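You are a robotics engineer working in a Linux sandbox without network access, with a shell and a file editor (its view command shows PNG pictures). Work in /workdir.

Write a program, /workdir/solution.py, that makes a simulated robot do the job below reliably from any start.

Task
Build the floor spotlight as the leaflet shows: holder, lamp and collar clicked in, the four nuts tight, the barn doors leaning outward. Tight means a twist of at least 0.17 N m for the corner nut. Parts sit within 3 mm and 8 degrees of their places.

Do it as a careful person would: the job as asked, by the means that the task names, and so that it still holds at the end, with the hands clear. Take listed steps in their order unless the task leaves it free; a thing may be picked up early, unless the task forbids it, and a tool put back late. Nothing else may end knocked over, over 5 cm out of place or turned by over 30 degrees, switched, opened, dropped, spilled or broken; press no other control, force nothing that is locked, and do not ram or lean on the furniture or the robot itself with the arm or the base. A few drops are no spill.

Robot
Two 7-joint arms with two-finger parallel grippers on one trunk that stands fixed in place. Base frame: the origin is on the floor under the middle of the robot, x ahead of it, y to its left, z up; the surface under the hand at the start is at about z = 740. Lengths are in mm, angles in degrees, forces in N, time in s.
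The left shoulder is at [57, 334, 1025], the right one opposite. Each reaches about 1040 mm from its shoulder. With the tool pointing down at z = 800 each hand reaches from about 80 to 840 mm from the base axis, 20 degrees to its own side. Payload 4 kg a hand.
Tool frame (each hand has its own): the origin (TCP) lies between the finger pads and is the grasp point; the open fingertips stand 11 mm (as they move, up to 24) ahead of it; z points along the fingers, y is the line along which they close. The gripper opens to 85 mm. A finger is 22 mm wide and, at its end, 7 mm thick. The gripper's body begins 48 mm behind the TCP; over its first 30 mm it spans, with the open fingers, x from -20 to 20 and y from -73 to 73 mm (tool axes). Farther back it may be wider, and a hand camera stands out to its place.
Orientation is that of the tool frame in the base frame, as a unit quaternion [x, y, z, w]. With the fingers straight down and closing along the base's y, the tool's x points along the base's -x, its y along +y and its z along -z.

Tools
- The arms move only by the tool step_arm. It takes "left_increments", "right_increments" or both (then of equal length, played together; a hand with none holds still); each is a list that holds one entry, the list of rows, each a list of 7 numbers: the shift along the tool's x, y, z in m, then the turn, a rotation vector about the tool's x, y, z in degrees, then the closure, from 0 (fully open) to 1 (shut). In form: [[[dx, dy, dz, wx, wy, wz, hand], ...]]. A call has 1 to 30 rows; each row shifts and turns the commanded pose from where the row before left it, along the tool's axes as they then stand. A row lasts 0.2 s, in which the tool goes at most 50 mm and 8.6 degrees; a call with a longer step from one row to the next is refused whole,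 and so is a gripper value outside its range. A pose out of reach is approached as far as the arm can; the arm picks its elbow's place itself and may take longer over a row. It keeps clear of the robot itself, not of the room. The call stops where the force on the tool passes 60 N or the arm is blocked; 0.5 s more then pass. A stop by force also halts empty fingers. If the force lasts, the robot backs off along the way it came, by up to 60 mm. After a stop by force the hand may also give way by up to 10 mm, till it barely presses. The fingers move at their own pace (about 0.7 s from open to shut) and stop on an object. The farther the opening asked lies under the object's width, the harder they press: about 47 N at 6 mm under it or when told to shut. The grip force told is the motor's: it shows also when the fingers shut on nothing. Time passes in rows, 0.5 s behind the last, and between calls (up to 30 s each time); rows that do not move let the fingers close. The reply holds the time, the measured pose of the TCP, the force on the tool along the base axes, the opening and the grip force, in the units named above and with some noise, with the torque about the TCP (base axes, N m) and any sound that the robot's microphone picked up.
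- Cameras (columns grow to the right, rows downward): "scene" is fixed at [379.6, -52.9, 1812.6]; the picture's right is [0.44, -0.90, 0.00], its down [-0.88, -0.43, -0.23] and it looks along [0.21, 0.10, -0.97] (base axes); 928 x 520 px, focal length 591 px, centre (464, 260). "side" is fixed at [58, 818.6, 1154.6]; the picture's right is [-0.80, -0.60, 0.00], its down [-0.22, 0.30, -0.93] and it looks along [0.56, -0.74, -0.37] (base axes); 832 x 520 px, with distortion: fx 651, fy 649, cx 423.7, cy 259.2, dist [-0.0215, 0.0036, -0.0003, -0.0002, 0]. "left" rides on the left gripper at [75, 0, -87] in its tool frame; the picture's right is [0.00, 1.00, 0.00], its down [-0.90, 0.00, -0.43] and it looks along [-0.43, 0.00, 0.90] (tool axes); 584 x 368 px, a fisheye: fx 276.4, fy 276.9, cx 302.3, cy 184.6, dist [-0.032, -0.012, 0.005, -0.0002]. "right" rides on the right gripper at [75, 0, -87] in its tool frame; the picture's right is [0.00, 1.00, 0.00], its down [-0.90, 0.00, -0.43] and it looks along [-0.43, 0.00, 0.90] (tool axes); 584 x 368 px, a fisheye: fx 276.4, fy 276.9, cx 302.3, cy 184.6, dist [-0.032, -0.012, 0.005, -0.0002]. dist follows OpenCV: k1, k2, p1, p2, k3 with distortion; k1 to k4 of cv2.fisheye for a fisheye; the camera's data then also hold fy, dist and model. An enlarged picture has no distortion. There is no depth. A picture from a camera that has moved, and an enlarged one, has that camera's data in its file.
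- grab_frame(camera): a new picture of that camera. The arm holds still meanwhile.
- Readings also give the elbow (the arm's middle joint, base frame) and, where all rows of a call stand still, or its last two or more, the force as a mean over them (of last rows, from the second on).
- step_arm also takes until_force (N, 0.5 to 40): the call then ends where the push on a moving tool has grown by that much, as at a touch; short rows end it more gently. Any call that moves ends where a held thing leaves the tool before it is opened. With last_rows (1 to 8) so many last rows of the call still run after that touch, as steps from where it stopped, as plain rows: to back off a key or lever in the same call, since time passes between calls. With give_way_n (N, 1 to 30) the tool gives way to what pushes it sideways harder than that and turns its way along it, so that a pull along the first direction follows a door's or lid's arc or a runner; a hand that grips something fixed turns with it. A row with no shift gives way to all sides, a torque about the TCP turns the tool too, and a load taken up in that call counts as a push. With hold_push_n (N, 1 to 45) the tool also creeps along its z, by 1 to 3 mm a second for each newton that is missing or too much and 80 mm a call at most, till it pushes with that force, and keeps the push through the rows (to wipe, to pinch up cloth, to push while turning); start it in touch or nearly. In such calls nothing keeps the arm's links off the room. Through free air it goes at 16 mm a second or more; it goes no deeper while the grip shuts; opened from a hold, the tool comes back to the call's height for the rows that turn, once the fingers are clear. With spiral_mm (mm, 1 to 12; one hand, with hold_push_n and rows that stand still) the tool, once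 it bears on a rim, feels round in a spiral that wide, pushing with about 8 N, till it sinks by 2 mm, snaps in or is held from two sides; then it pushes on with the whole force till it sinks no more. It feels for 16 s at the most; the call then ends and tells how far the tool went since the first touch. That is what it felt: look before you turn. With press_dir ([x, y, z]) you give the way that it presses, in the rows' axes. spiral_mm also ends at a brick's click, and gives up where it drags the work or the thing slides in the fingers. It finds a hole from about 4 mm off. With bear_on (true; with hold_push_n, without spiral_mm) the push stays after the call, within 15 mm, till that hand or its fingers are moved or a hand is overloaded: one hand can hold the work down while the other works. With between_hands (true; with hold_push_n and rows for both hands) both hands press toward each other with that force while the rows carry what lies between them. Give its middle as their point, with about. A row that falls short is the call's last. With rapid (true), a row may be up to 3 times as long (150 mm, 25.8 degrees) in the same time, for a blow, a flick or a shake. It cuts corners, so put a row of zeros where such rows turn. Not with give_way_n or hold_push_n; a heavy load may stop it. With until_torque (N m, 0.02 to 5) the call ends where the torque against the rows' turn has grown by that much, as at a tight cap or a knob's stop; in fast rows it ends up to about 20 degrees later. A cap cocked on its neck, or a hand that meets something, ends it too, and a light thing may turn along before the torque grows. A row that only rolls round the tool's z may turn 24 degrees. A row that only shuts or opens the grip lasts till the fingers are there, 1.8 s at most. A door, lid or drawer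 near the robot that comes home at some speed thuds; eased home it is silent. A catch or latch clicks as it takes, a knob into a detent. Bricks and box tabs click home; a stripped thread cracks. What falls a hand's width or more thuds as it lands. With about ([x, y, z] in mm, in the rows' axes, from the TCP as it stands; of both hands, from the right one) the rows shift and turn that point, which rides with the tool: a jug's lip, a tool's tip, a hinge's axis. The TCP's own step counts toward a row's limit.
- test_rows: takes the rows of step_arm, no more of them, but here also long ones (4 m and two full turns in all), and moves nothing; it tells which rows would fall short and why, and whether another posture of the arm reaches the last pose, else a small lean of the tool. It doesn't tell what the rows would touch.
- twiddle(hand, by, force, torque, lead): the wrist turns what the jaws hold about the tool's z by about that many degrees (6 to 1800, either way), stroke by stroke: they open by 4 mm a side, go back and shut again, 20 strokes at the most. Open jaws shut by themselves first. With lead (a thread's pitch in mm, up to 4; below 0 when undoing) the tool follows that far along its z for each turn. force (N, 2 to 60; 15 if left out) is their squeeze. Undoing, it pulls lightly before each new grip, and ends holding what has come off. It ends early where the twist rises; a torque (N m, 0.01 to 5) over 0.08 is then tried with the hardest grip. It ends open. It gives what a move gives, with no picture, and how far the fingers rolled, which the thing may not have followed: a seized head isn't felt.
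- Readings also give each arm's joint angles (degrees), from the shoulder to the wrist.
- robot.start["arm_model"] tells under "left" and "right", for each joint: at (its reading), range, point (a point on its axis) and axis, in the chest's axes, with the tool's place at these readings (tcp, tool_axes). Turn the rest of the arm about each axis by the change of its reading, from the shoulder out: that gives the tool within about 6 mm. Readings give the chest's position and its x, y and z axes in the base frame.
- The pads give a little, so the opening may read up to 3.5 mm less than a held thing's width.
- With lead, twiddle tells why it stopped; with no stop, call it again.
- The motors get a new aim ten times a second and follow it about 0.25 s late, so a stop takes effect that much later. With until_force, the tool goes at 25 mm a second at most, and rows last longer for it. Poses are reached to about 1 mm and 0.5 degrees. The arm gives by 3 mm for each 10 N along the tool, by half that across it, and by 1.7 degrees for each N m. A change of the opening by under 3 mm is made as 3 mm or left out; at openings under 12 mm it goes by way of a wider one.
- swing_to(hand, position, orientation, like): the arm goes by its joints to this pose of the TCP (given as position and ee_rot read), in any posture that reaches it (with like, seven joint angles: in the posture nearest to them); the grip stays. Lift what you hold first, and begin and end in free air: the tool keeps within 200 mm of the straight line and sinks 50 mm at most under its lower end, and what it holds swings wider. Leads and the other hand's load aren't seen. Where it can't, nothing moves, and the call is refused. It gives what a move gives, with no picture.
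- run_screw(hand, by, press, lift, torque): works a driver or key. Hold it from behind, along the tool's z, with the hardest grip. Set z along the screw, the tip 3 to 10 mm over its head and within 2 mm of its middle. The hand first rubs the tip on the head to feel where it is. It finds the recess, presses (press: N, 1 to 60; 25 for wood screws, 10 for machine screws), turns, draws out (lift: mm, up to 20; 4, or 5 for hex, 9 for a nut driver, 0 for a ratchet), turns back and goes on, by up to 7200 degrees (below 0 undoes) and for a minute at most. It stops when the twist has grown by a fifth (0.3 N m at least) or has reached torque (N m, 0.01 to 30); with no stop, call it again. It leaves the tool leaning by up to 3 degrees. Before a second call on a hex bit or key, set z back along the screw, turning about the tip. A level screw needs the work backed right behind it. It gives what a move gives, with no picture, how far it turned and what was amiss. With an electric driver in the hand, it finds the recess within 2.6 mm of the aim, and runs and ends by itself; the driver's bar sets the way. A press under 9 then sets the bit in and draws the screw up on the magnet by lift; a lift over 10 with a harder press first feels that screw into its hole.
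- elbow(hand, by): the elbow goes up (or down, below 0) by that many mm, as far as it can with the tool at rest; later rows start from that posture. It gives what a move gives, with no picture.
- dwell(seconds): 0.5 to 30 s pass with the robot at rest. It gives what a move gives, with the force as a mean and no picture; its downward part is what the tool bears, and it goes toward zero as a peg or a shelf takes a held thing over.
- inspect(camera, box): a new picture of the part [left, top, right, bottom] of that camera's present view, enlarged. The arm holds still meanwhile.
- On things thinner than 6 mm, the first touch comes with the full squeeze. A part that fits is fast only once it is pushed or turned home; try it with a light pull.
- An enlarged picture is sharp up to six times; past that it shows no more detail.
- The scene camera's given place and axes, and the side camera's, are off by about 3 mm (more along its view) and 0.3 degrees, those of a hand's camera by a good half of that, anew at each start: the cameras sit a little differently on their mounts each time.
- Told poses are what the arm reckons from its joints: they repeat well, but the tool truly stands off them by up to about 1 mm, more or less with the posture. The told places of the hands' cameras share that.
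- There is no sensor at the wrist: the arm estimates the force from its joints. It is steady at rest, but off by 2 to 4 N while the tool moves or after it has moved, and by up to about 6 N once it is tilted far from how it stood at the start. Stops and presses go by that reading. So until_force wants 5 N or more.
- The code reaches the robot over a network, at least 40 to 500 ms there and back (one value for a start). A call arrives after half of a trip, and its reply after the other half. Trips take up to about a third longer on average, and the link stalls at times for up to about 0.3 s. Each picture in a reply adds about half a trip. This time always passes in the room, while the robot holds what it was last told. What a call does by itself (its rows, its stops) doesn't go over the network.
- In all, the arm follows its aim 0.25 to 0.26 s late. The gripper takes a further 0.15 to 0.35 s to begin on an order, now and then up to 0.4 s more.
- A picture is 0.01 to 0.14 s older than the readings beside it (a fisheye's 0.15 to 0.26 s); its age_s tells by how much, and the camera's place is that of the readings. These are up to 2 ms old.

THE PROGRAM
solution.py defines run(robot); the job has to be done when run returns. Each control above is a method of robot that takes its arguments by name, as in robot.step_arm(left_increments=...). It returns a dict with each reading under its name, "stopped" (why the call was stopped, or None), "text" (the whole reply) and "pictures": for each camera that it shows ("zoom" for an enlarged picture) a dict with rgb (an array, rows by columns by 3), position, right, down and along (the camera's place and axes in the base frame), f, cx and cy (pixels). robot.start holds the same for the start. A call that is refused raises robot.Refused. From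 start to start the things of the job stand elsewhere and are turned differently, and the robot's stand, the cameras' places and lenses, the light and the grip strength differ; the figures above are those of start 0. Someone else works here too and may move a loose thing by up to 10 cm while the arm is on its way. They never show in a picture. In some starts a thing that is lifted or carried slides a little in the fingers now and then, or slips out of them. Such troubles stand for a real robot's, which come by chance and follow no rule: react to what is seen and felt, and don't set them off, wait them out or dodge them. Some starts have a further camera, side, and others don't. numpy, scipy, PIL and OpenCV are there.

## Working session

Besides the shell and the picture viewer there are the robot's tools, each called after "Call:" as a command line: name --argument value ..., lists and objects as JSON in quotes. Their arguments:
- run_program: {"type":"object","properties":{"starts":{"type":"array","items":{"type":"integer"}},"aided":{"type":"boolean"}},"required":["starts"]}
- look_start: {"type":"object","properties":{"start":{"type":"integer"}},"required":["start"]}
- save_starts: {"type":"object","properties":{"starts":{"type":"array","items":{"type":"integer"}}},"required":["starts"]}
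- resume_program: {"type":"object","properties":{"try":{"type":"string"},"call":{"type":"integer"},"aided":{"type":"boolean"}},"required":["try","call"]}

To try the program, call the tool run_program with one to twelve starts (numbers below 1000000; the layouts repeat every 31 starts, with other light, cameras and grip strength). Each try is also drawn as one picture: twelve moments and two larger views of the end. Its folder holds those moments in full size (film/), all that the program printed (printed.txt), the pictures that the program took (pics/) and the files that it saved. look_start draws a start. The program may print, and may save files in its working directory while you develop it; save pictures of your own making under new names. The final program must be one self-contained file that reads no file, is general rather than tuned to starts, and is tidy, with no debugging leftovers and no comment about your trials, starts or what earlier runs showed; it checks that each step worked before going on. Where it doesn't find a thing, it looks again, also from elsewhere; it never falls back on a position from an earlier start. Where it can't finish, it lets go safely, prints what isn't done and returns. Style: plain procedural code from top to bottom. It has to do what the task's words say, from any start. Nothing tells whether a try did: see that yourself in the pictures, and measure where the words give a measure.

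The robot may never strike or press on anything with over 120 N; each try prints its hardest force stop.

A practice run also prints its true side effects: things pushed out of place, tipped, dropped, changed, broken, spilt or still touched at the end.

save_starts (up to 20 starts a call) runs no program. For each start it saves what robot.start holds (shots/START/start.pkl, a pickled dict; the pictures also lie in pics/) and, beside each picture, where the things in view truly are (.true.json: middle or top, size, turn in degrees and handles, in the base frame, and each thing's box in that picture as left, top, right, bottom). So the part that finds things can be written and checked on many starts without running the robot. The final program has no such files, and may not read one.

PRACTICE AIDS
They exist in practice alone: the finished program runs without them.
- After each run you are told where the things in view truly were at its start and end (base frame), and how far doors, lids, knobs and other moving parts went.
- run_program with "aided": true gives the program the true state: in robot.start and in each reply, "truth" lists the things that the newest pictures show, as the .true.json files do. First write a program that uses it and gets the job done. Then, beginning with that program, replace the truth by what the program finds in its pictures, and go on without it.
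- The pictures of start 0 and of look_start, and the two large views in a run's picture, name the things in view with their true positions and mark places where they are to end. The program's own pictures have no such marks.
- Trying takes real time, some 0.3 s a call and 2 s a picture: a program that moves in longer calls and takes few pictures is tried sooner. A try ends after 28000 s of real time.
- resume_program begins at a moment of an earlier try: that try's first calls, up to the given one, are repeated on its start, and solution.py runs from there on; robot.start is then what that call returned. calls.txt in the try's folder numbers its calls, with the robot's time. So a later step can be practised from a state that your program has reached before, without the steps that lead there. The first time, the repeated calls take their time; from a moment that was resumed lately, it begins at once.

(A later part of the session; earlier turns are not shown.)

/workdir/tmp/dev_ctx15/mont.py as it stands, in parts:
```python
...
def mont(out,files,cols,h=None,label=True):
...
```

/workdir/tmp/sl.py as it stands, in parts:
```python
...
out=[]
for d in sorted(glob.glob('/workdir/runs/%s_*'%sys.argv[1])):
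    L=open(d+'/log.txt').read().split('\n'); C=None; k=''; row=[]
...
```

Call:
run_program --starts '[343,346,347,348,349,350,351,352,353,354,356,357]'

```text
start 343: the program ran to its end; ended at 4070 s after 2424 calls; force stops 0; side effects: none; picture: runs/050_start343/film.png
truly, at the start (base frame, mm): spotlight chassis middle [626.0, 67.0, 806.0], turned 1.0 degrees; reflector middle [739.0, 401.0, 755.0], turned 107.0 degrees; spill ring middle [817.0, 491.0, 750.0], turned -177.0 degrees; louvred panel middle [499.0, 296.0, 786.0], turned -97.0 degrees; plain panel middle [540.0, 290.0, 786.0], turned -97.0 degrees; louvred panel middle [582.0, 285.0, 786.0], turned -97.0 degrees; plain panel middle [624.0, 279.0, 786.0], turned -97.0 degrees; lens mount middle [608.0, -119.0, 755.0], turned -115.0 degrees; stepped lens middle [428.0, 17.0, 749.0], turned -172.0 degrees; amber filter middle [419.0, -216.0, 752.0], turned 166.0 degrees; barn door leaf middle [649.0, 443.0, 747.0], turned 43.0 degrees; barn door leaf middle [536.0, 480.0, 742.0], turned -72.0 degrees; barn door leaf middle [754.0, 246.0, 744.0], turned 57.0 degrees; barn door leaf middle [581.0, 559.0, 744.0], turned 166.0 degrees; lamp holder middle [648.0, 370.0, 752.0], turned 0.0 degrees; lamp capsule middle [682.0, 583.0, 747.0], turned 84.0 degrees
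truly, at the end (base frame, mm): spotlight chassis middle [626.0, 67.0, 806.0], turned 0.0 degrees; reflector middle [627.0, 66.0, 789.0], turned -91.0 degrees; spill ring middle [627.0, 67.0, 808.0], turned -175.0 degrees; louvred panel middle [626.0, 111.0, 814.0], turned -180.0 degrees; plain panel middle [671.0, 66.0, 814.0], turned 90.0 degrees; louvred panel middle [626.0, 21.0, 814.0], turned -180.0 degrees; plain panel middle [582.0, 66.0, 814.0], turned 90.0 degrees; lens mount middle [626.0, 66.0, 861.0], turned -90.0 degrees; stepped lens middle [625.0, 66.0, 870.0], turned -144.0 degrees; amber filter middle [625.0, 66.0, 892.0], turned 1.0 degrees; barn door leaf middle [626.0, 112.0, 901.0], turned 0.0 degrees; barn door leaf middle [626.0, 20.0, 901.0], turned -180.0 degrees; barn door leaf middle [580.0, 67.0, 901.0], turned 90.0 degrees; barn door leaf middle [672.0, 66.0, 901.0], turned -90.0 degrees; lamp holder middle [626.0, 67.0, 786.0], turned -29.0 degrees; lamp capsule middle [626.0, 66.0, 809.0], turned 82.0 degrees
reflector: the part has slipped out
reflector: the reflector is not where it was
reflector: no reflector is to be seen
reflector: no reflector is to be seen
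leaf: the leaf sits badly in the hand
leaf: the part has slipped out
leaf: the leaf is not where it was
leaf: the leaf has slipped
leaf: the leaf is not where it was
leaf: the leaf could not be gripped
The spotlight is built.

start 346: the program ran to its end; ended at 2447 s after 1599 calls; force stops 0; side effects: none; picture: runs/050_start346/film.png
truly, at the start (base frame, mm): spotlight chassis middle [709.0, 21.0, 806.0], turned -82.0 degrees; reflector middle [777.0, 330.0, 755.0], turned -168.0 degrees; spill ring middle [1016.0, 340.0, 750.0], turned -137.0 degrees; louvred panel middle [584.0, 202.0, 786.0], turned -90.0 degrees; plain panel middle [626.0, 202.0, 786.0], turned -90.0 degrees; louvred panel middle [668.0, 201.0, 786.0], turned -90.0 degrees; plain panel middle [710.0, 201.0, 786.0], turned -90.0 degrees; lens mount middle [785.0, -265.0, 751.0], turned 106.0 degrees; stepped lens middle [677.0, -148.0, 749.0], turned 177.0 degrees; amber filter middle [585.0, -120.0, 752.0], turned 180.0 degrees; barn door leaf middle [599.0, 363.0, 752.0], turned 103.0 degrees; barn door leaf middle [532.0, 235.0, 747.0], turned 97.0 degrees; barn door leaf middle [755.0, 474.0, 744.0], turned 1.0 degrees; barn door leaf middle [708.0, 369.0, 743.0], turned -72.0 degrees; lamp holder middle [884.0, 141.0, 752.0], turned 9.0 degrees; lamp capsule middle [633.0, 438.0, 747.0], turned 155.0 degrees
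truly, at the end (base frame, mm): spotlight chassis middle [708.0, 21.0, 806.0], turned -82.0 degrees; reflector middle [709.0, 21.0, 789.0], turned -145.0 degrees; spill ring middle [709.0, 22.0, 808.0], turned -175.0 degrees; louvred panel middle [664.0, 15.0, 814.0], turned -82.0 degrees; plain panel middle [715.0, -24.0, 814.0], turned 9.0 degrees; louvred panel middle [753.0, 27.0, 814.0], turned -82.0 degrees; plain panel middle [701.0, 66.0, 814.0], turned 9.0 degrees; lens mount middle [708.0, 21.0, 861.0], turned 99.0 degrees; stepped lens middle [708.0, 21.0, 870.0], turned -162.0 degrees; amber filter middle [708.0, 21.0, 892.0], turned -82.0 degrees; barn door leaf middle [663.0, 14.0, 901.0], turned 98.0 degrees; barn door leaf middle [753.0, 28.0, 901.0], turned -82.0 degrees; barn door leaf middle [701.0, 66.0, 901.0], turned 8.0 degrees; barn door leaf middle [714.0, -25.0, 901.0], turned -172.0 degrees; lamp holder middle [708.0, 21.0, 786.0], turned -12.0 degrees; lamp capsule middle [708.0, 21.0, 809.0], turned 17.0 degrees
holder: the holder is not where it was
The spotlight is built.

start 347: the program ran to its end; ended at 2420 s after 1514 calls; force stops 0; side effects: none; picture: runs/050_start347/film.png
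truly, at the start (base frame, mm): spotlight chassis middle [617.0, 120.0, 806.0], turned -98.0 degrees; reflector middle [841.0, 377.0, 755.0], turned -66.0 degrees; spill ring middle [661.0, 520.0, 750.0], turned 119.0 degrees; louvred panel middle [519.0, 291.0, 786.0], turned -91.0 degrees; plain panel middle [561.0, 290.0, 786.0], turned -91.0 degrees; louvred panel middle [603.0, 290.0, 786.0], turned -91.0 degrees; plain panel middle [645.0, 289.0, 786.0], turned -91.0 degrees; lens mount middle [714.0, -102.0, 755.0], turned -3.0 degrees; stepped lens middle [775.0, 123.0, 749.0], turned -133.0 degrees; amber filter middle [526.0, -90.0, 752.0], turned -96.0 degrees; barn door leaf middle [777.0, 476.0, 744.0], turned -30.0 degrees; barn door leaf middle [554.0, 467.0, 749.0], turned -100.0 degrees; barn door leaf middle [447.0, 207.0, 744.0], turned -56.0 degrees; barn door leaf middle [705.0, 292.0, 744.0], turned 91.0 degrees; lamp holder middle [779.0, 200.0, 752.0], turned -48.0 degrees; lamp capsule middle [715.0, 418.0, 748.0], turned -5.0 degrees
truly, at the end (base frame, mm): spotlight chassis middle [617.0, 120.0, 806.0], turned -98.0 degrees; reflector middle [618.0, 119.0, 789.0], turned -73.0 degrees; spill ring middle [618.0, 119.0, 808.0], turned 126.0 degrees; louvred panel middle [573.0, 125.0, 814.0], turned -98.0 degrees; plain panel middle [623.0, 164.0, 814.0], turned -8.0 degrees; louvred panel middle [662.0, 113.0, 814.0], turned -98.0 degrees; plain panel middle [611.0, 74.0, 814.0], turned -8.0 degrees; lens mount middle [617.0, 119.0, 861.0], turned 82.0 degrees; stepped lens middle [617.0, 120.0, 870.0], turned -170.0 degrees; amber filter middle [617.0, 120.0, 892.0], turned -98.0 degrees; barn door leaf middle [572.0, 125.0, 901.0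], turned 82.0 degrees; barn door leaf middle [611.0, 74.0, 901.0], turned 172.0 degrees; barn door leaf middle [663.0, 112.0, 901.0], turned -98.0 degrees; barn door leaf middle [623.0, 165.0, 901.0], turned -8.0 degrees; lamp holder middle [617.0, 120.0, 786.0], turned -145.0 degrees; lamp capsule middle [617.0, 120.0, 809.0], turned -76.0 degrees
nut: the nut is not where it was
The spotlight is built.

start 348: the program ran to its end; ended at 2695 s after 1477 calls; force stops 0; side effects: none; picture: runs/050_start348/film.png
truly, at the start (base frame, mm): spotlight chassis middle [594.0, -31.0, 806.0], turned -173.0 degrees; reflector middle [533.0, 431.0, 755.0], turned -76.0 degrees; spill ring middle [430.0, 174.0, 750.0], turned -152.0 degrees; louvred panel middle [492.0, 146.0, 786.0], turned -78.0 degrees; plain panel middle [533.0, 155.0, 786.0], turned -78.0 degrees; louvred panel middle [575.0, 164.0, 786.0], turned -78.0 degrees; plain panel middle [616.0, 172.0, 786.0], turned -78.0 degrees; lens mount middle [775.0, -180.0, 755.0], turned -78.0 degrees; stepped lens middle [655.0, -193.0, 749.0], turned -20.0 degrees; amber filter middle [543.0, -370.0, 752.0], turned 37.0 degrees; barn door leaf middle [602.0, 300.0, 747.0], turned -77.0 degrees; barn door leaf middle [726.0, 383.0, 744.0], turned -45.0 degrees; barn door leaf middle [612.0, 400.0, 744.0], turned -134.0 degrees; barn door leaf middle [410.0, 366.0, 744.0], turned -69.0 degrees; lamp holder middle [788.0, 103.0, 752.0], turned -125.0 degrees; lamp capsule middle [822.0, -44.0, 747.0], turned 5.0 degrees
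truly, at the end (base frame, mm): spotlight chassis middle [594.0, -31.0, 806.0], turned -173.0 degrees; reflector middle [593.0, -32.0, 789.0], turned -54.0 degrees; spill ring middle [594.0, -32.0, 808.0], turned -114.0 degrees; louvred panel middle [599.0, -76.0, 814.0], turned -173.0 degrees; plain panel middle [639.0, -26.0, 814.0], turned -83.0 degrees; louvred panel middle [589.0, 13.0, 814.0], turned 7.0 degrees; plain panel middle [549.0, -36.0, 814.0], turned -83.0 degrees; lens mount middle [595.0, -31.0, 861.0], turned -83.0 degrees; stepped lens middle [595.0, -31.0, 870.0], turned 20.0 degrees; amber filter middle [595.0, -31.0, 892.0], turned -174.0 degrees; barn door leaf middle [549.0, -36.0, 901.0], turned 97.0 degrees; barn door leaf middle [589.0, 14.0, 901.0], turned 7.0 degrees; barn door leaf middle [640.0, -26.0, 901.0], turned -83.0 degrees; barn door leaf middle [600.0, -77.0, 901.0], turned -173.0 degrees; lamp holder middle [594.0, -31.0, 786.0], turned -103.0 degrees; lamp capsule middle [594.0, -31.0, 809.0], turned -119.0 degrees
The spotlight is built.

start 349: the program ran to its end; ended at 3063 s after 2006 calls; force stops 0; side effects: none; picture: runs/050_start349/film.png
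truly, at the start (base frame, mm): spotlight chassis middle [702.0, 119.0, 806.0], turned -161.0 degrees; reflector middle [688.0, 491.0, 755.0], turned -43.0 degrees; spill ring middle [867.0, 322.0, 750.0], turned 66.0 degrees; louvred panel middle [508.0, 253.0, 786.0], turned -86.0 degrees; plain panel middle [549.0, 256.0, 786.0], turned -86.0 degrees; louvred panel middle [591.0, 259.0, 786.0], turned -86.0 degrees; plain panel middle [633.0, 262.0, 786.0], turned -86.0 degrees; lens mount middle [715.0, -129.0, 755.0], turned -170.0 degrees; stepped lens middle [493.0, 65.0, 749.0], turned -14.0 degrees; amber filter middle [548.0, -37.0, 752.0], turned -59.0 degrees; barn door leaf middle [543.0, 439.0, 744.0], turned 13.0 degrees; barn door leaf middle [478.0, 154.0, 744.0], turned -78.0 degrees; barn door leaf middle [584.0, 514.0, 744.0], turned -162.0 degrees; barn door leaf middle [697.0, 376.0, 744.0], turned 123.0 degrees; lamp holder middle [565.0, 138.0, 752.0], turned 130.0 degrees; lamp capsule middle [581.0, 391.0, 753.0], turned 5.0 degrees
truly, at the end (base frame, mm): spotlight chassis middle [702.0, 118.0, 806.0], turned -161.0 degrees; reflector middle [703.0, 118.0, 789.0], turned -24.0 degrees; spill ring middle [703.0, 118.0, 808.0], turned 3.0 degrees; louvred panel middle [717.0, 75.0, 814.0], turned 19.0 degrees; plain panel middle [660.0, 103.0, 814.0], turned -71.0 degrees; louvred panel middle [687.0, 160.0, 814.0], turned 19.0 degrees; plain panel middle [744.0, 133.0, 814.0], turned -71.0 degrees; lens mount middle [702.0, 118.0, 861.0], turned -161.0 degrees; stepped lens middle [702.0, 119.0, 870.0], turned 124.0 degrees; amber filter middle [702.0, 119.0, 892.0], turned -161.0 degrees; barn door leaf middle [686.0, 161.0, 901.0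], turned 19.0 degrees; barn door leaf middle [745.0, 133.0, 901.0], turned -71.0 degrees; barn door leaf middle [717.0, 75.0, 901.0], turned -161.0 degrees; barn door leaf middle [658.0, 104.0, 901.0], turned 109.0 degrees; lamp holder middle [702.0, 118.0, 786.0], turned 89.0 degrees; lamp capsule middle [702.0, 118.0, 809.0], turned -2.0 degrees
ring: the part has slipped out
ring: the ring is not where it was
louvred panel: the louvred panel is not where it was
louvred panel: the louvred panel is not where it was
louvred panel: the louvred panel is not where it was
louvred panel: the louvred panel is not where it was
louvred panel: the louvred panel is not where it was
louvred panel: the louvred panel is not where it was
leaf: the leaf has slipped
leaf: the leaf is not where it was
The spotlight is built.

start 350: the program ran to its end; ended at 2705 s after 1557 calls; force stops 0; side effects: none; picture: runs/050_start350/film.png
truly, at the start (base frame, mm): spotlight chassis middle [572.0, 193.0, 806.0], turned 105.0 degrees; reflector middle [619.0, 589.0, 755.0], turned 7.0 degrees; spill ring middle [528.0, 584.0, 750.0], turned -51.0 degrees; louvred panel middle [427.0, 341.0, 786.0], turned -84.0 degrees; plain panel middle [469.0, 346.0, 786.0], turned -84.0 degrees; louvred panel middle [511.0, 350.0, 786.0], turned -84.0 degrees; plain panel middle [553.0, 354.0, 786.0], turned -84.0 degrees; lens mount middle [689.0, -36.0, 753.0], turned 147.0 degrees; stepped lens middle [386.0, 201.0, 749.0], turned 16.0 degrees; amber filter middle [458.0, -10.0, 752.0], turned 34.0 degrees; barn door leaf middle [399.0, 493.0, 755.0], turned -175.0 degrees; barn door leaf middle [432.0, 593.0, 744.0], turned 84.0 degrees; barn door leaf middle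 [329.0, 380.0, 744.0], turned 2.0 degrees; barn door leaf middle [470.0, 483.0, 759.0], turned -87.0 degrees; lamp holder middle [583.0, 444.0, 752.0], turned -60.0 degrees; lamp capsule middle [448.0, 244.0, 747.0], turned -149.0 degrees
truly, at the end (base frame, mm): spotlight chassis middle [572.0, 193.0, 806.0], turned 105.0 degrees; reflector middle [572.0, 192.0, 789.0], turned -52.0 degrees; spill ring middle [573.0, 193.0, 808.0], turned -111.0 degrees; louvred panel middle [615.0, 204.0, 814.0], turned -75.0 degrees; plain panel middle [560.0, 235.0, 814.0], turned 15.0 degrees; louvred panel middle [529.0, 180.0, 814.0], turned -75.0 degrees; plain panel middle [584.0, 148.0, 814.0], turned 15.0 degrees; lens mount middle [572.0, 192.0, 861.0], turned -165.0 degrees; stepped lens middle [572.0, 192.0, 870.0], turned -178.0 degrees; amber filter middle [573.0, 192.0, 892.0], turned 106.0 degrees; barn door leaf middle [617.0, 204.0, 901.0], turned -74.0 degrees; barn door leaf middle [528.0, 179.0, 901.0], turned 106.0 degrees; barn door leaf middle [585.0, 148.0, 901.0], turned -164.0 degrees; barn door leaf middle [559.0, 236.0, 901.0], turned 16.0 degrees; lamp holder middle [572.0, 193.0, 786.0], turned -59.0 degrees; lamp capsule middle [572.0, 193.0, 809.0], turned -111.0 degrees
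ring: the ring is not where it was
The spotlight is built.

start 351: the program ran to its end; ended at 2851 s after 1554 calls; force stops 1, the hardest at 60 N; side effects: none; picture: runs/050_start351/film.png
truly, at the start (base frame, mm): spotlight chassis middle [611.0, 157.0, 806.0], turned -177.0 degrees; reflector middle [834.0, 411.0, 755.0], turned 22.0 degrees; spill ring middle [422.0, 350.0, 750.0], turned -116.0 degrees; louvred panel middle [489.0, 316.0, 786.0], turned -87.0 degrees; plain panel middle [531.0, 318.0, 786.0], turned -87.0 degrees; louvred panel middle [573.0, 320.0, 786.0], turned -87.0 degrees; plain panel middle [615.0, 323.0, 786.0], turned -87.0 degrees; lens mount middle [745.0, -64.0, 754.0], turned 29.0 degrees; stepped lens middle [794.0, -266.0, 749.0], turned -123.0 degrees; amber filter middle [555.0, -223.0, 752.0], turned 141.0 degrees; barn door leaf middle [666.0, 336.0, 746.0], turned 85.0 degrees; barn door leaf middle [757.0, 583.0, 744.0], turned 1.0 degrees; barn door leaf middle [432.0, 217.0, 744.0], turned -54.0 degrees; barn door leaf middle [549.0, 608.0, 744.0], turned 2.0 degrees; lamp holder middle [738.0, 512.0, 752.0], turned -56.0 degrees; lamp capsule middle [794.0, 267.0, 747.0], turned -172.0 degrees
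truly, at the end (base frame, mm): spotlight chassis middle [611.0, 157.0, 806.0], turned -177.0 degrees; reflector middle [611.0, 157.0, 789.0], turned 24.0 degrees; spill ring middle [612.0, 156.0, 808.0], turned -161.0 degrees; louvred panel middle [609.0, 201.0, 814.0], turned 3.0 degrees; plain panel middle [567.0, 154.0, 814.0], turned -87.0 degrees; louvred panel middle [614.0, 111.0, 814.0], turned 3.0 degrees; plain panel middle [656.0, 159.0, 814.0], turned -87.0 degrees; lens mount middle [611.0, 156.0, 861.0], turned 3.0 degrees; stepped lens middle [612.0, 156.0, 870.0], turned -74.0 degrees; amber filter middle [611.0, 156.0, 892.0], turned -176.0 degrees; barn door leaf middle [565.0, 154.0, 901.0], turned 93.0 degrees; barn door leaf middle [609.0, 202.0, 901.0], turned 3.0 degrees; barn door leaf middle [657.0, 159.0, 901.0], turned -87.0 degrees; barn door leaf middle [613.0, 110.0, 901.0], turned -177.0 degrees; lamp holder middle [611.0, 157.0, 786.0], turned -112.0 degrees; lamp capsule middle [611.0, 157.0, 809.0], turned -123.0 degrees
lamp: the lamp is not where it was
The spotlight is built.

start 352: the program ran to its end; ended at 2782 s after 1640 calls; force stops 0; side effects: none; picture: runs/050_start352/film.png
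truly, at the start (base frame, mm): spotlight chassis middle [568.0, -61.0, 806.0], turned 170.0 degrees; reflector middle [633.0, 190.0, 755.0], turned -147.0 degrees; spill ring middle [449.0, 284.0, 750.0], turned 164.0 degrees; louvred panel middle [464.0, 83.0, 786.0], turned -90.0 degrees; plain panel middle [506.0, 83.0, 786.0], turned -90.0 degrees; louvred panel middle [548.0, 83.0, 786.0], turned -90.0 degrees; plain panel middle [590.0, 83.0, 786.0], turned -90.0 degrees; lens mount middle [640.0, -251.0, 754.0], turned 105.0 degrees; stepped lens middle [727.0, -386.0, 749.0], turned -80.0 degrees; amber filter middle [434.0, -300.0, 752.0], turned 175.0 degrees; barn door leaf middle [397.0, -60.0, 744.0], turned -67.0 degrees; barn door leaf middle [700.0, 389.0, 744.0], turned -99.0 degrees; barn door leaf middle [763.0, 293.0, 744.0], turned -120.0 degrees; barn door leaf middle [626.0, 296.0, 744.0], turned -83.0 degrees; lamp holder middle [450.0, -235.0, 752.0], turned 114.0 degrees; lamp capsule middle [721.0, 59.0, 747.0], turned 172.0 degrees
truly, at the end (base frame, mm): spotlight chassis middle [568.0, -61.0, 806.0], turned 170.0 degrees; reflector middle [568.0, -62.0, 789.0], turned -157.0 degrees; spill ring middle [568.0, -63.0, 808.0], turned 153.0 degrees; louvred panel middle [560.0, -105.0, 814.0], turned 170.0 degrees; plain panel middle [524.0, -53.0, 814.0], turned -100.0 degrees; louvred panel middle [575.0, -18.0, 814.0], turned -10.0 degrees; plain panel middle [613.0, -69.0, 814.0], turned -100.0 degrees; lens mount middle [569.0, -62.0, 861.0], turned 79.0 degrees; stepped lens middle [568.0, -62.0, 870.0], turned 14.0 degrees; amber filter middle [569.0, -62.0, 892.0], turned 170.0 degrees; barn door leaf middle [614.0, -71.0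, 901.0], turned -100.0 degrees; barn door leaf middle [561.0, -108.0, 901.0], turned 170.0 degrees; barn door leaf middle [576.0, -17.0, 901.0], turned -10.0 degrees; barn door leaf middle [524.0, -54.0, 901.0], turned 80.0 degrees; lamp holder middle [568.0, -61.0, 786.0], turned 134.0 degrees; lamp capsule middle [568.0, -61.0, 809.0], turned -137.0 degrees
leaf: the leaf has slipped
leaf: the leaf is not where it was
leaf: the part has slipped out
leaf: the leaf is not where it was
The spotlight is built.

start 353: the program ran to its end; ended at 3042 s after 1596 calls; force stops 0; side effects: none; picture: runs/050_start353/film.png
truly, at the start (base frame, mm): spotlight chassis middle [620.0, 108.0, 806.0], turned -17.0 degrees; reflector middle [400.0, 559.0, 755.0], turned -122.0 degrees; spill ring middle [504.0, 545.0, 750.0], turned 128.0 degrees; louvred panel middle [421.0, 280.0, 786.0], turned -88.0 degrees; plain panel middle [463.0, 282.0, 786.0], turned -88.0 degrees; louvred panel middle [505.0, 283.0, 786.0], turned -88.0 degrees; plain panel middle [547.0, 285.0, 786.0], turned -88.0 degrees; lens mount middle [622.0, -88.0, 755.0], turned -88.0 degrees; stepped lens middle [482.0, -105.0, 749.0], turned -28.0 degrees; amber filter middle [780.0, -265.0, 752.0], turned -17.0 degrees; barn door leaf middle [367.0, 320.0, 746.0], turned 90.0 degrees; barn door leaf middle [393.0, 41.0, 744.0], turned -64.0 degrees; barn door leaf middle [516.0, 449.0, 751.0], turned -84.0 degrees; barn door leaf middle [681.0, 447.0, 744.0], turned 68.0 degrees; lamp holder middle [599.0, 257.0, 752.0], turned -138.0 degrees; lamp capsule middle [469.0, 172.0, 747.0], turned -147.0 degrees
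truly, at the end (base frame, mm): spotlight chassis middle [620.0, 108.0, 806.0], turned -17.0 degrees; reflector middle [620.0, 107.0, 789.0], turned -140.0 degrees; spill ring middle [620.0, 107.0, 808.0], turned 125.0 degrees; louvred panel middle [607.0, 64.0, 814.0], turned -17.0 degrees; plain panel middle [663.0, 95.0, 814.0], turned -107.0 degrees; louvred panel middle [633.0, 150.0, 814.0], turned -17.0 degrees; plain panel middle [576.0, 121.0, 814.0], turned -107.0 degrees; lens mount middle [621.0, 107.0, 861.0], turned -107.0 degrees; stepped lens middle [621.0, 108.0, 870.0], turned 30.0 degrees; amber filter middle [620.0, 108.0, 892.0], turned -17.0 degrees; barn door leaf middle [607.0, 64.0, 901.0], turned 163.0 degrees; barn door leaf middle [635.0, 151.0, 901.0], turned -17.0 degrees; barn door leaf middle [664.0, 94.0, 901.0], turned -107.0 degrees; barn door leaf middle [577.0, 121.0, 901.0], turned 73.0 degrees; lamp holder middle [620.0, 108.0, 786.0], turned -156.0 degrees; lamp capsule middle [620.0, 108.0, 809.0], turned -54.0 degrees
collar: the collar will not go in
leaf: the part has slipped out
leaf: the leaf is not where it was
The spotlight is built.

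start 354: the program ran to its end; ended at 2360 s after 1513 calls; force stops 0; side effects: none; picture: runs/050_start354/film.png
truly, at the start (base frame, mm): spotlight chassis middle [591.0, 249.0, 806.0], turned 91.0 degrees; reflector middle [613.0, 532.0, 755.0], turned -83.0 degrees; spill ring middle [764.0, 445.0, 750.0], turned -85.0 degrees; louvred panel middle [478.0, 411.0, 786.0], turned -77.0 degrees; plain panel middle [519.0, 420.0, 786.0], turned -77.0 degrees; louvred panel middle [560.0, 429.0, 786.0], turned -77.0 degrees; plain panel middle [601.0, 438.0, 786.0], turned -77.0 degrees; lens mount middle [813.0, 197.0, 747.0], turned 13.0 degrees; stepped lens middle [539.0, 74.0, 749.0], turned 159.0 degrees; amber filter middle [728.0, -21.0, 752.0], turned -39.0 degrees; barn door leaf middle [452.0, 706.0, 744.0], turned 50.0 degrees; barn door leaf middle [404.0, 441.0, 744.0], turned 101.0 degrees; barn door leaf middle [734.0, 628.0, 744.0], turned -94.0 degrees; barn door leaf middle [610.0, 711.0, 744.0], turned 117.0 degrees; lamp holder middle [383.0, 572.0, 752.0], turned 120.0 degrees; lamp capsule middle [464.0, 618.0, 747.0], turned 142.0 degrees
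truly, at the end (base frame, mm): spotlight chassis middle [591.0, 249.0, 806.0], turned 91.0 degrees; reflector middle [592.0, 248.0, 789.0], turned 172.0 degrees; spill ring middle [593.0, 248.0, 808.0], turned -160.0 degrees; louvred panel middle [546.0, 248.0, 814.0], turned -89.0 degrees; plain panel middle [590.0, 293.0, 814.0], turned 1.0 degrees; louvred panel middle [635.0, 249.0, 814.0], turned -89.0 degrees; plain panel middle [592.0, 203.0, 814.0], turned 1.0 degrees; lens mount middle [592.0, 248.0, 861.0], turned 1.0 degrees; stepped lens middle [591.0, 248.0, 870.0], turned -94.0 degrees; amber filter middle [592.0, 248.0, 892.0], turned 91.0 degrees; barn door leaf middle [546.0, 248.0, 901.0], turned 90.0 degrees; barn door leaf middle [638.0, 249.0, 901.0], turned -90.0 degrees; barn door leaf middle [592.0, 294.0, 901.0], turned 0.0 degrees; barn door leaf middle [593.0, 202.0, 901.0], turned -180.0 degrees; lamp holder middle [591.0, 249.0, 786.0], turned -89.0 degrees; lamp capsule middle [591.0, 249.0, 809.0], turned -142.0 degrees
The spotlight is built.

start 356: the program ran to its end; ended at 2477 s after 1573 calls; force stops 0; side effects: none; picture: runs/050_start356/film.png
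truly, at the start (base frame, mm): spotlight chassis middle [548.0, 36.0, 806.0], turned -84.0 degrees; reflector middle [674.0, 362.0, 755.0], turned 28.0 degrees; spill ring middle [380.0, 450.0, 750.0], turned 148.0 degrees; louvred panel middle [450.0, 228.0, 786.0], turned -90.0 degrees; plain panel middle [492.0, 228.0, 786.0], turned -90.0 degrees; louvred panel middle [534.0, 228.0, 786.0], turned -90.0 degrees; plain panel middle [576.0, 228.0, 786.0], turned -90.0 degrees; lens mount middle [595.0, -144.0, 755.0], turned -98.0 degrees; stepped lens middle [405.0, 5.0, 749.0], turned -171.0 degrees; amber filter middle [462.0, -269.0, 752.0], turned 95.0 degrees; barn door leaf middle [700.0, 538.0, 744.0], turned -20.0 degrees; barn door leaf middle [375.0, 91.0, 744.0], turned -91.0 degrees; barn door leaf middle [783.0, 355.0, 744.0], turned 144.0 degrees; barn door leaf middle [719.0, 67.0, 744.0], turned 63.0 degrees; lamp holder middle [549.0, 470.0, 752.0], turned 12.0 degrees; lamp capsule middle [587.0, 304.0, 747.0], turned -131.0 degrees
truly, at the end (base frame, mm): spotlight chassis middle [548.0, 36.0, 806.0], turned -84.0 degrees; reflector middle [549.0, 36.0, 789.0], turned -57.0 degrees; spill ring middle [549.0, 36.0, 808.0], turned 140.0 degrees; louvred panel middle [593.0, 41.0, 814.0], turned -84.0 degrees; plain panel middle [553.0, -9.0, 814.0], turned 6.0 degrees; louvred panel middle [504.0, 31.0, 814.0], turned -84.0 degrees; plain panel middle [543.0, 80.0, 814.0], turned 6.0 degrees; lens mount middle [548.0, 36.0, 861.0], turned -85.0 degrees; stepped lens middle [548.0, 36.0, 870.0], turned 177.0 degrees; amber filter middle [548.0, 37.0, 892.0], turned -85.0 degrees; barn door leaf middle [502.0, 32.0, 901.0], turned 95.0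 degrees; barn door leaf middle [593.0, 39.0, 901.0], turned -85.0 degrees; barn door leaf middle [544.0, 82.0, 901.0], turned 5.0 degrees; barn door leaf middle [552.0, -10.0, 901.0], turned -175.0 degrees; lamp holder middle [548.0, 36.0, 786.0], turned 34.0 degrees; lamp capsule middle [548.0, 36.0, 809.0], turned 6.0 degrees
nut: the nut will not go in
collar: the collar will not go in
The spotlight is built.

start 357: the program ran to its end; ended at 2660 s after 1734 calls; force stops 0; side effects: none; picture: runs/050_start357/film.png
truly, at the start (base frame, mm): spotlight chassis middle [440.0, 472.0, 806.0], turned -51.0 degrees; reflector middle [210.0, 499.0, 755.0], turned -47.0 degrees; spill ring middle [149.0, 791.0, 750.0], turned -59.0 degrees; louvred panel middle [239.0, 547.0, 786.0], turned -51.0 degrees; plain panel middle [271.0, 574.0, 786.0], turned -51.0 degrees; louvred panel middle [304.0, 600.0, 786.0], turned -51.0 degrees; plain panel middle [337.0, 627.0, 786.0], turned -51.0 degrees; lens mount middle [802.0, 299.0, 747.0], turned 76.0 degrees; stepped lens middle [367.0, 333.0, 749.0], turned -108.0 degrees; amber filter middle [528.0, 350.0, 752.0], turned -54.0 degrees; barn door leaf middle [72.0, 709.0, 744.0], turned 54.0 degrees; barn door leaf middle [296.0, 459.0, 744.0], turned -47.0 degrees; barn door leaf middle [343.0, 901.0, 744.0], turned -103.0 degrees; barn door leaf middle [480.0, 628.0, 744.0], turned -6.0 degrees; lamp holder middle [300.0, 697.0, 752.0], turned -89.0 degrees; lamp capsule middle [381.0, 679.0, 747.0], turned 5.0 degrees
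truly, at the end (base frame, mm): spotlight chassis middle [439.0, 472.0, 806.0], turned -51.0 degrees; reflector middle [440.0, 472.0, 789.0], turned 37.0 degrees; spill ring middle [441.0, 471.0, 808.0], turned -156.0 degrees; louvred panel middle [404.0, 443.0, 814.0], turned 129.0 degrees; plain panel middle [468.0, 438.0, 814.0], turned -141.0 degrees; louvred panel middle [474.0, 500.0, 814.0], turned 129.0 degrees; plain panel middle [411.0, 507.0, 814.0], turned -141.0 degrees; lens mount middle [440.0, 473.0, 861.0], turned 39.0 degrees; stepped lens middle [440.0, 473.0, 870.0], turned 172.0 degrees; amber filter middle [440.0, 474.0, 892.0], turned -51.0 degrees; barn door leaf middle [411.0, 509.0, 901.0], turned 39.0 degrees; barn door leaf middle [468.0, 437.0, 901.0], turned -141.0 degrees; barn door leaf middle [476.0, 501.0, 901.0], turned -51.0 degrees; barn door leaf middle [404.0, 444.0, 901.0], turned 129.0 degrees; lamp holder middle [439.0, 472.0, 786.0], turned 85.0 degrees; lamp capsule middle [439.0, 472.0, 809.0], turned 92.0 degrees
nut: the nut will not go in
leaf: the leaf has slipped
leaf: the leaf is not where it was
leaf: the leaf has slipped
leaf: the leaf is not where it was
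leaf: the leaf has slipped
leaf: the leaf is not where it was
The spotlight is built.
```

```bash
cd /workdir && ls runs/050_start351 runs/050_start351/film | head -40; grep -n -i "force\b.*stop\|stopped\|60" runs/050_start351/calls.txt | grep -i "stop" | grep -v "until_force\|touch" | head -20; head -c 1500 runs/050_start351/calls.txt
```

```text
runs/050_start351:
calls.txt
film
film.png
pics
printed.txt
solution.py

runs/050_start351/film:
00_0s.png
01_82s.png
02_140s.png
03_287s.png
04_443s.png
05_759s.png
06_939s.png
07_1284s.png
08_1579s.png
09_2160s.png
10_2523s.png
11_2851s.png
1 1.0 s step_arm
2 2.4 s dwell
3 2.8 s inspect
4 4.8 s step_arm
5 6.2 s dwell
6 6.6 s inspect
7 8.1 s step_arm
8 9.5 s dwell
9 9.9 s inspect
10 11.9 s step_arm
11 13.3 s dwell
12 13.7 s inspect
13 14.5 s test_rows
14 20.6 s step_arm
15 22.7 s step_arm
16 23.9 s elbow
17 24.3 s test_rows
18 30.4 s step_arm
19 33.3 s step_arm
20 35.0 s elbow
21 35.4 s inspect
22 36.0 s inspect
23 36.6 s inspect
24 37.2 s inspect
25 37.9 s inspect
26 38.6 s inspect
27 39.2 s inspect
28 39.8 s inspect
29 40.4 s inspect
30 48.5 s step_arm
31 48.9 s test_rows
32 53.6 s step_arm
33 54.7 s step_arm
34 56.1 s dwell
35 56.5 s inspect
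36 58.9 s step_arm
37 59.3 s test_rows
38 60.9 s step_arm
39 62.3 s dwell
40 62.7 s inspect
41 64.0 s step_arm
42 65.9 s step_arm
43 67.4 s step_arm
44 69.4 s step_arm
45 70.8 s dwell
46 71.2 s inspect
47 71.9 s test_rows
48 77.0 s step_arm
49 78.5 s dwell
50 78.9 s inspect
51 80.5 s dwell
52 81.0 s inspect
53 82.4 s step_arm
54 86.8 s step_arm
55 88.3 s dwell
56 88.7 s inspect
57 90.0 s step_arm
58 92.0 s step_arm
59 93.1 s step_arm
60 95.2 s step_arm
61 104.1 s step_arm
62 105.7 s step_arm
63 107.2 s step_arm
64 108.6 s dwell
65 109.0 s inspect
66 111.0 s step_arm
67 111.5 s test_rows
68 116.4 s step_arm
69 118.1 s elbow
70 119.6 s dwell
71 120.0 s inspect
72 121.7 s dwell
73 122.2 s inspect
74 123.5 s step_arm
75 124.7 s step_arm
76 125.8 s step_arm
77 127.4 s step_arm
78 129.6 s step_arm
79 131.7 s step_arm
80 133.8 s step_arm
81 135.9 s step_arm
82 138.0 s step_arm
83
```

View /workdir/runs/050_start351/film.png

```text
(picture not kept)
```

```bash
cd /workdir && awk '{ $1="";$2="";$3=""; print }' runs/050_start351/calls.txt | sort | uniq -c | sort -rn | head -20; ls runs/050_start351/pics | tail -5; cat dev/mont.py; python3 - <<'E'
import glob,json
from PIL import Image
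for r in sorted(glob.glob('runs/050_*')):
    ps=sorted(glob.glob(r+'/pics/*.png'))
    print(r,len(ps),ps[-1],Image.open(sorted(glob.glob(r+'/film/*'))[-1]).size)
E
```

```text
    812    step_arm
    249    inspect
    241    dwell
    159    test_rows
     93    elbow
936_zoom.png
942_zoom.json
942_zoom.png
945_zoom.json
945_zoom.png
import cv2,sys,numpy as np,os
def mont(out,files,cols,h=None,label=True):
    ims=[cv2.imread(f) if isinstance(f,str) else f for f in files]
    if h: ims=[cv2.resize(i,(int(i.shape[1]*h/i.shape[0]),h),interpolation=cv2.INTER_AREA) for i in ims]
    H=max(i.shape[0] for i in ims);W=max(i.shape[1] for i in ims)
    rows=-(-len(ims)//cols); M=np.zeros((rows*H,cols*W,3),np.uint8)
    for k,i in enumerate(ims):
        y,x=k//cols*H,k%cols*W; M[y:y+i.shape[0],x:x+i.shape[1]]=i
        if label and isinstance(files[k],str): cv2.putText(M,os.path.basename(files[k])[:-4],(x+3,y+14),0,.45,(0,255,255),1)
    cv2.imwrite(out,M)
if __name__=='__main__':
    mont('/workdir/tmp/m.png',sys.argv[3:],int(sys.argv[1]),int(sys.argv[2]) or None)
runs/050_start343 447 runs/050_start343/pics/993_zoom.png (640, 400)
runs/050_start346 257 runs/050_start346/pics/940_zoom.png (640, 400)
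runs/050_start347 238 runs/050_start347/pics/999_zoom.png (640, 400)
runs/050_start348 235 runs/050_start348/pics/996_zoom.png (640, 400)
runs/050_start349 365 runs/050_start349/pics/998_zoom.png (640, 400)
runs/050_start350 253 runs/050_start350/pics/996_zoom.png (640, 400)
runs/050_start351 253 runs/050_start351/pics/945_zoom.png (640, 400)
runs/050_start352 261 runs/050_start352/pics/994_zoom.png (640, 400)
runs/050_start353 260 runs/050_start353/pics/993_zoom.png (640, 400)
runs/050_start354 245 runs/050_start354/pics/990_zoom.png (640, 400)
runs/050_start356 252 runs/050_start356/pics/997_zoom.png (640, 400)
runs/050_start357 282 runs/050_start357/pics/997_zoom.png (640, 400)
```

```bash
cd /workdir && cat > tmp/endv.py <<'E'
import glob,sys,os,cv2,numpy as np
sys.path.insert(0,'dev')
from mont import mont
ims=[]
for r in sorted(glob.glob('runs/%s_*'%sys.argv[1])):
    ps=sorted(glob.glob(r+'/pics/*.png'),key=lambda p:int(os.path.basename(p).split('_')[0]))
    i=cv2.imread(ps[-1]); i=cv2.resize(i,(int(i.shape[1]*340/i.shape[0]),340),interpolation=cv2.INTER_AREA)[:,:400]
    i=i.copy(); cv2.putText(i,r[-3:]+' '+os.path.basename(ps[-1]),(3,14),0,.5,(0,255,255),1); ims.append(i)
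mont('tmp/m.png',ims,4)
E
python3 tmp/endv.py 050
```

```text
(no output)
```

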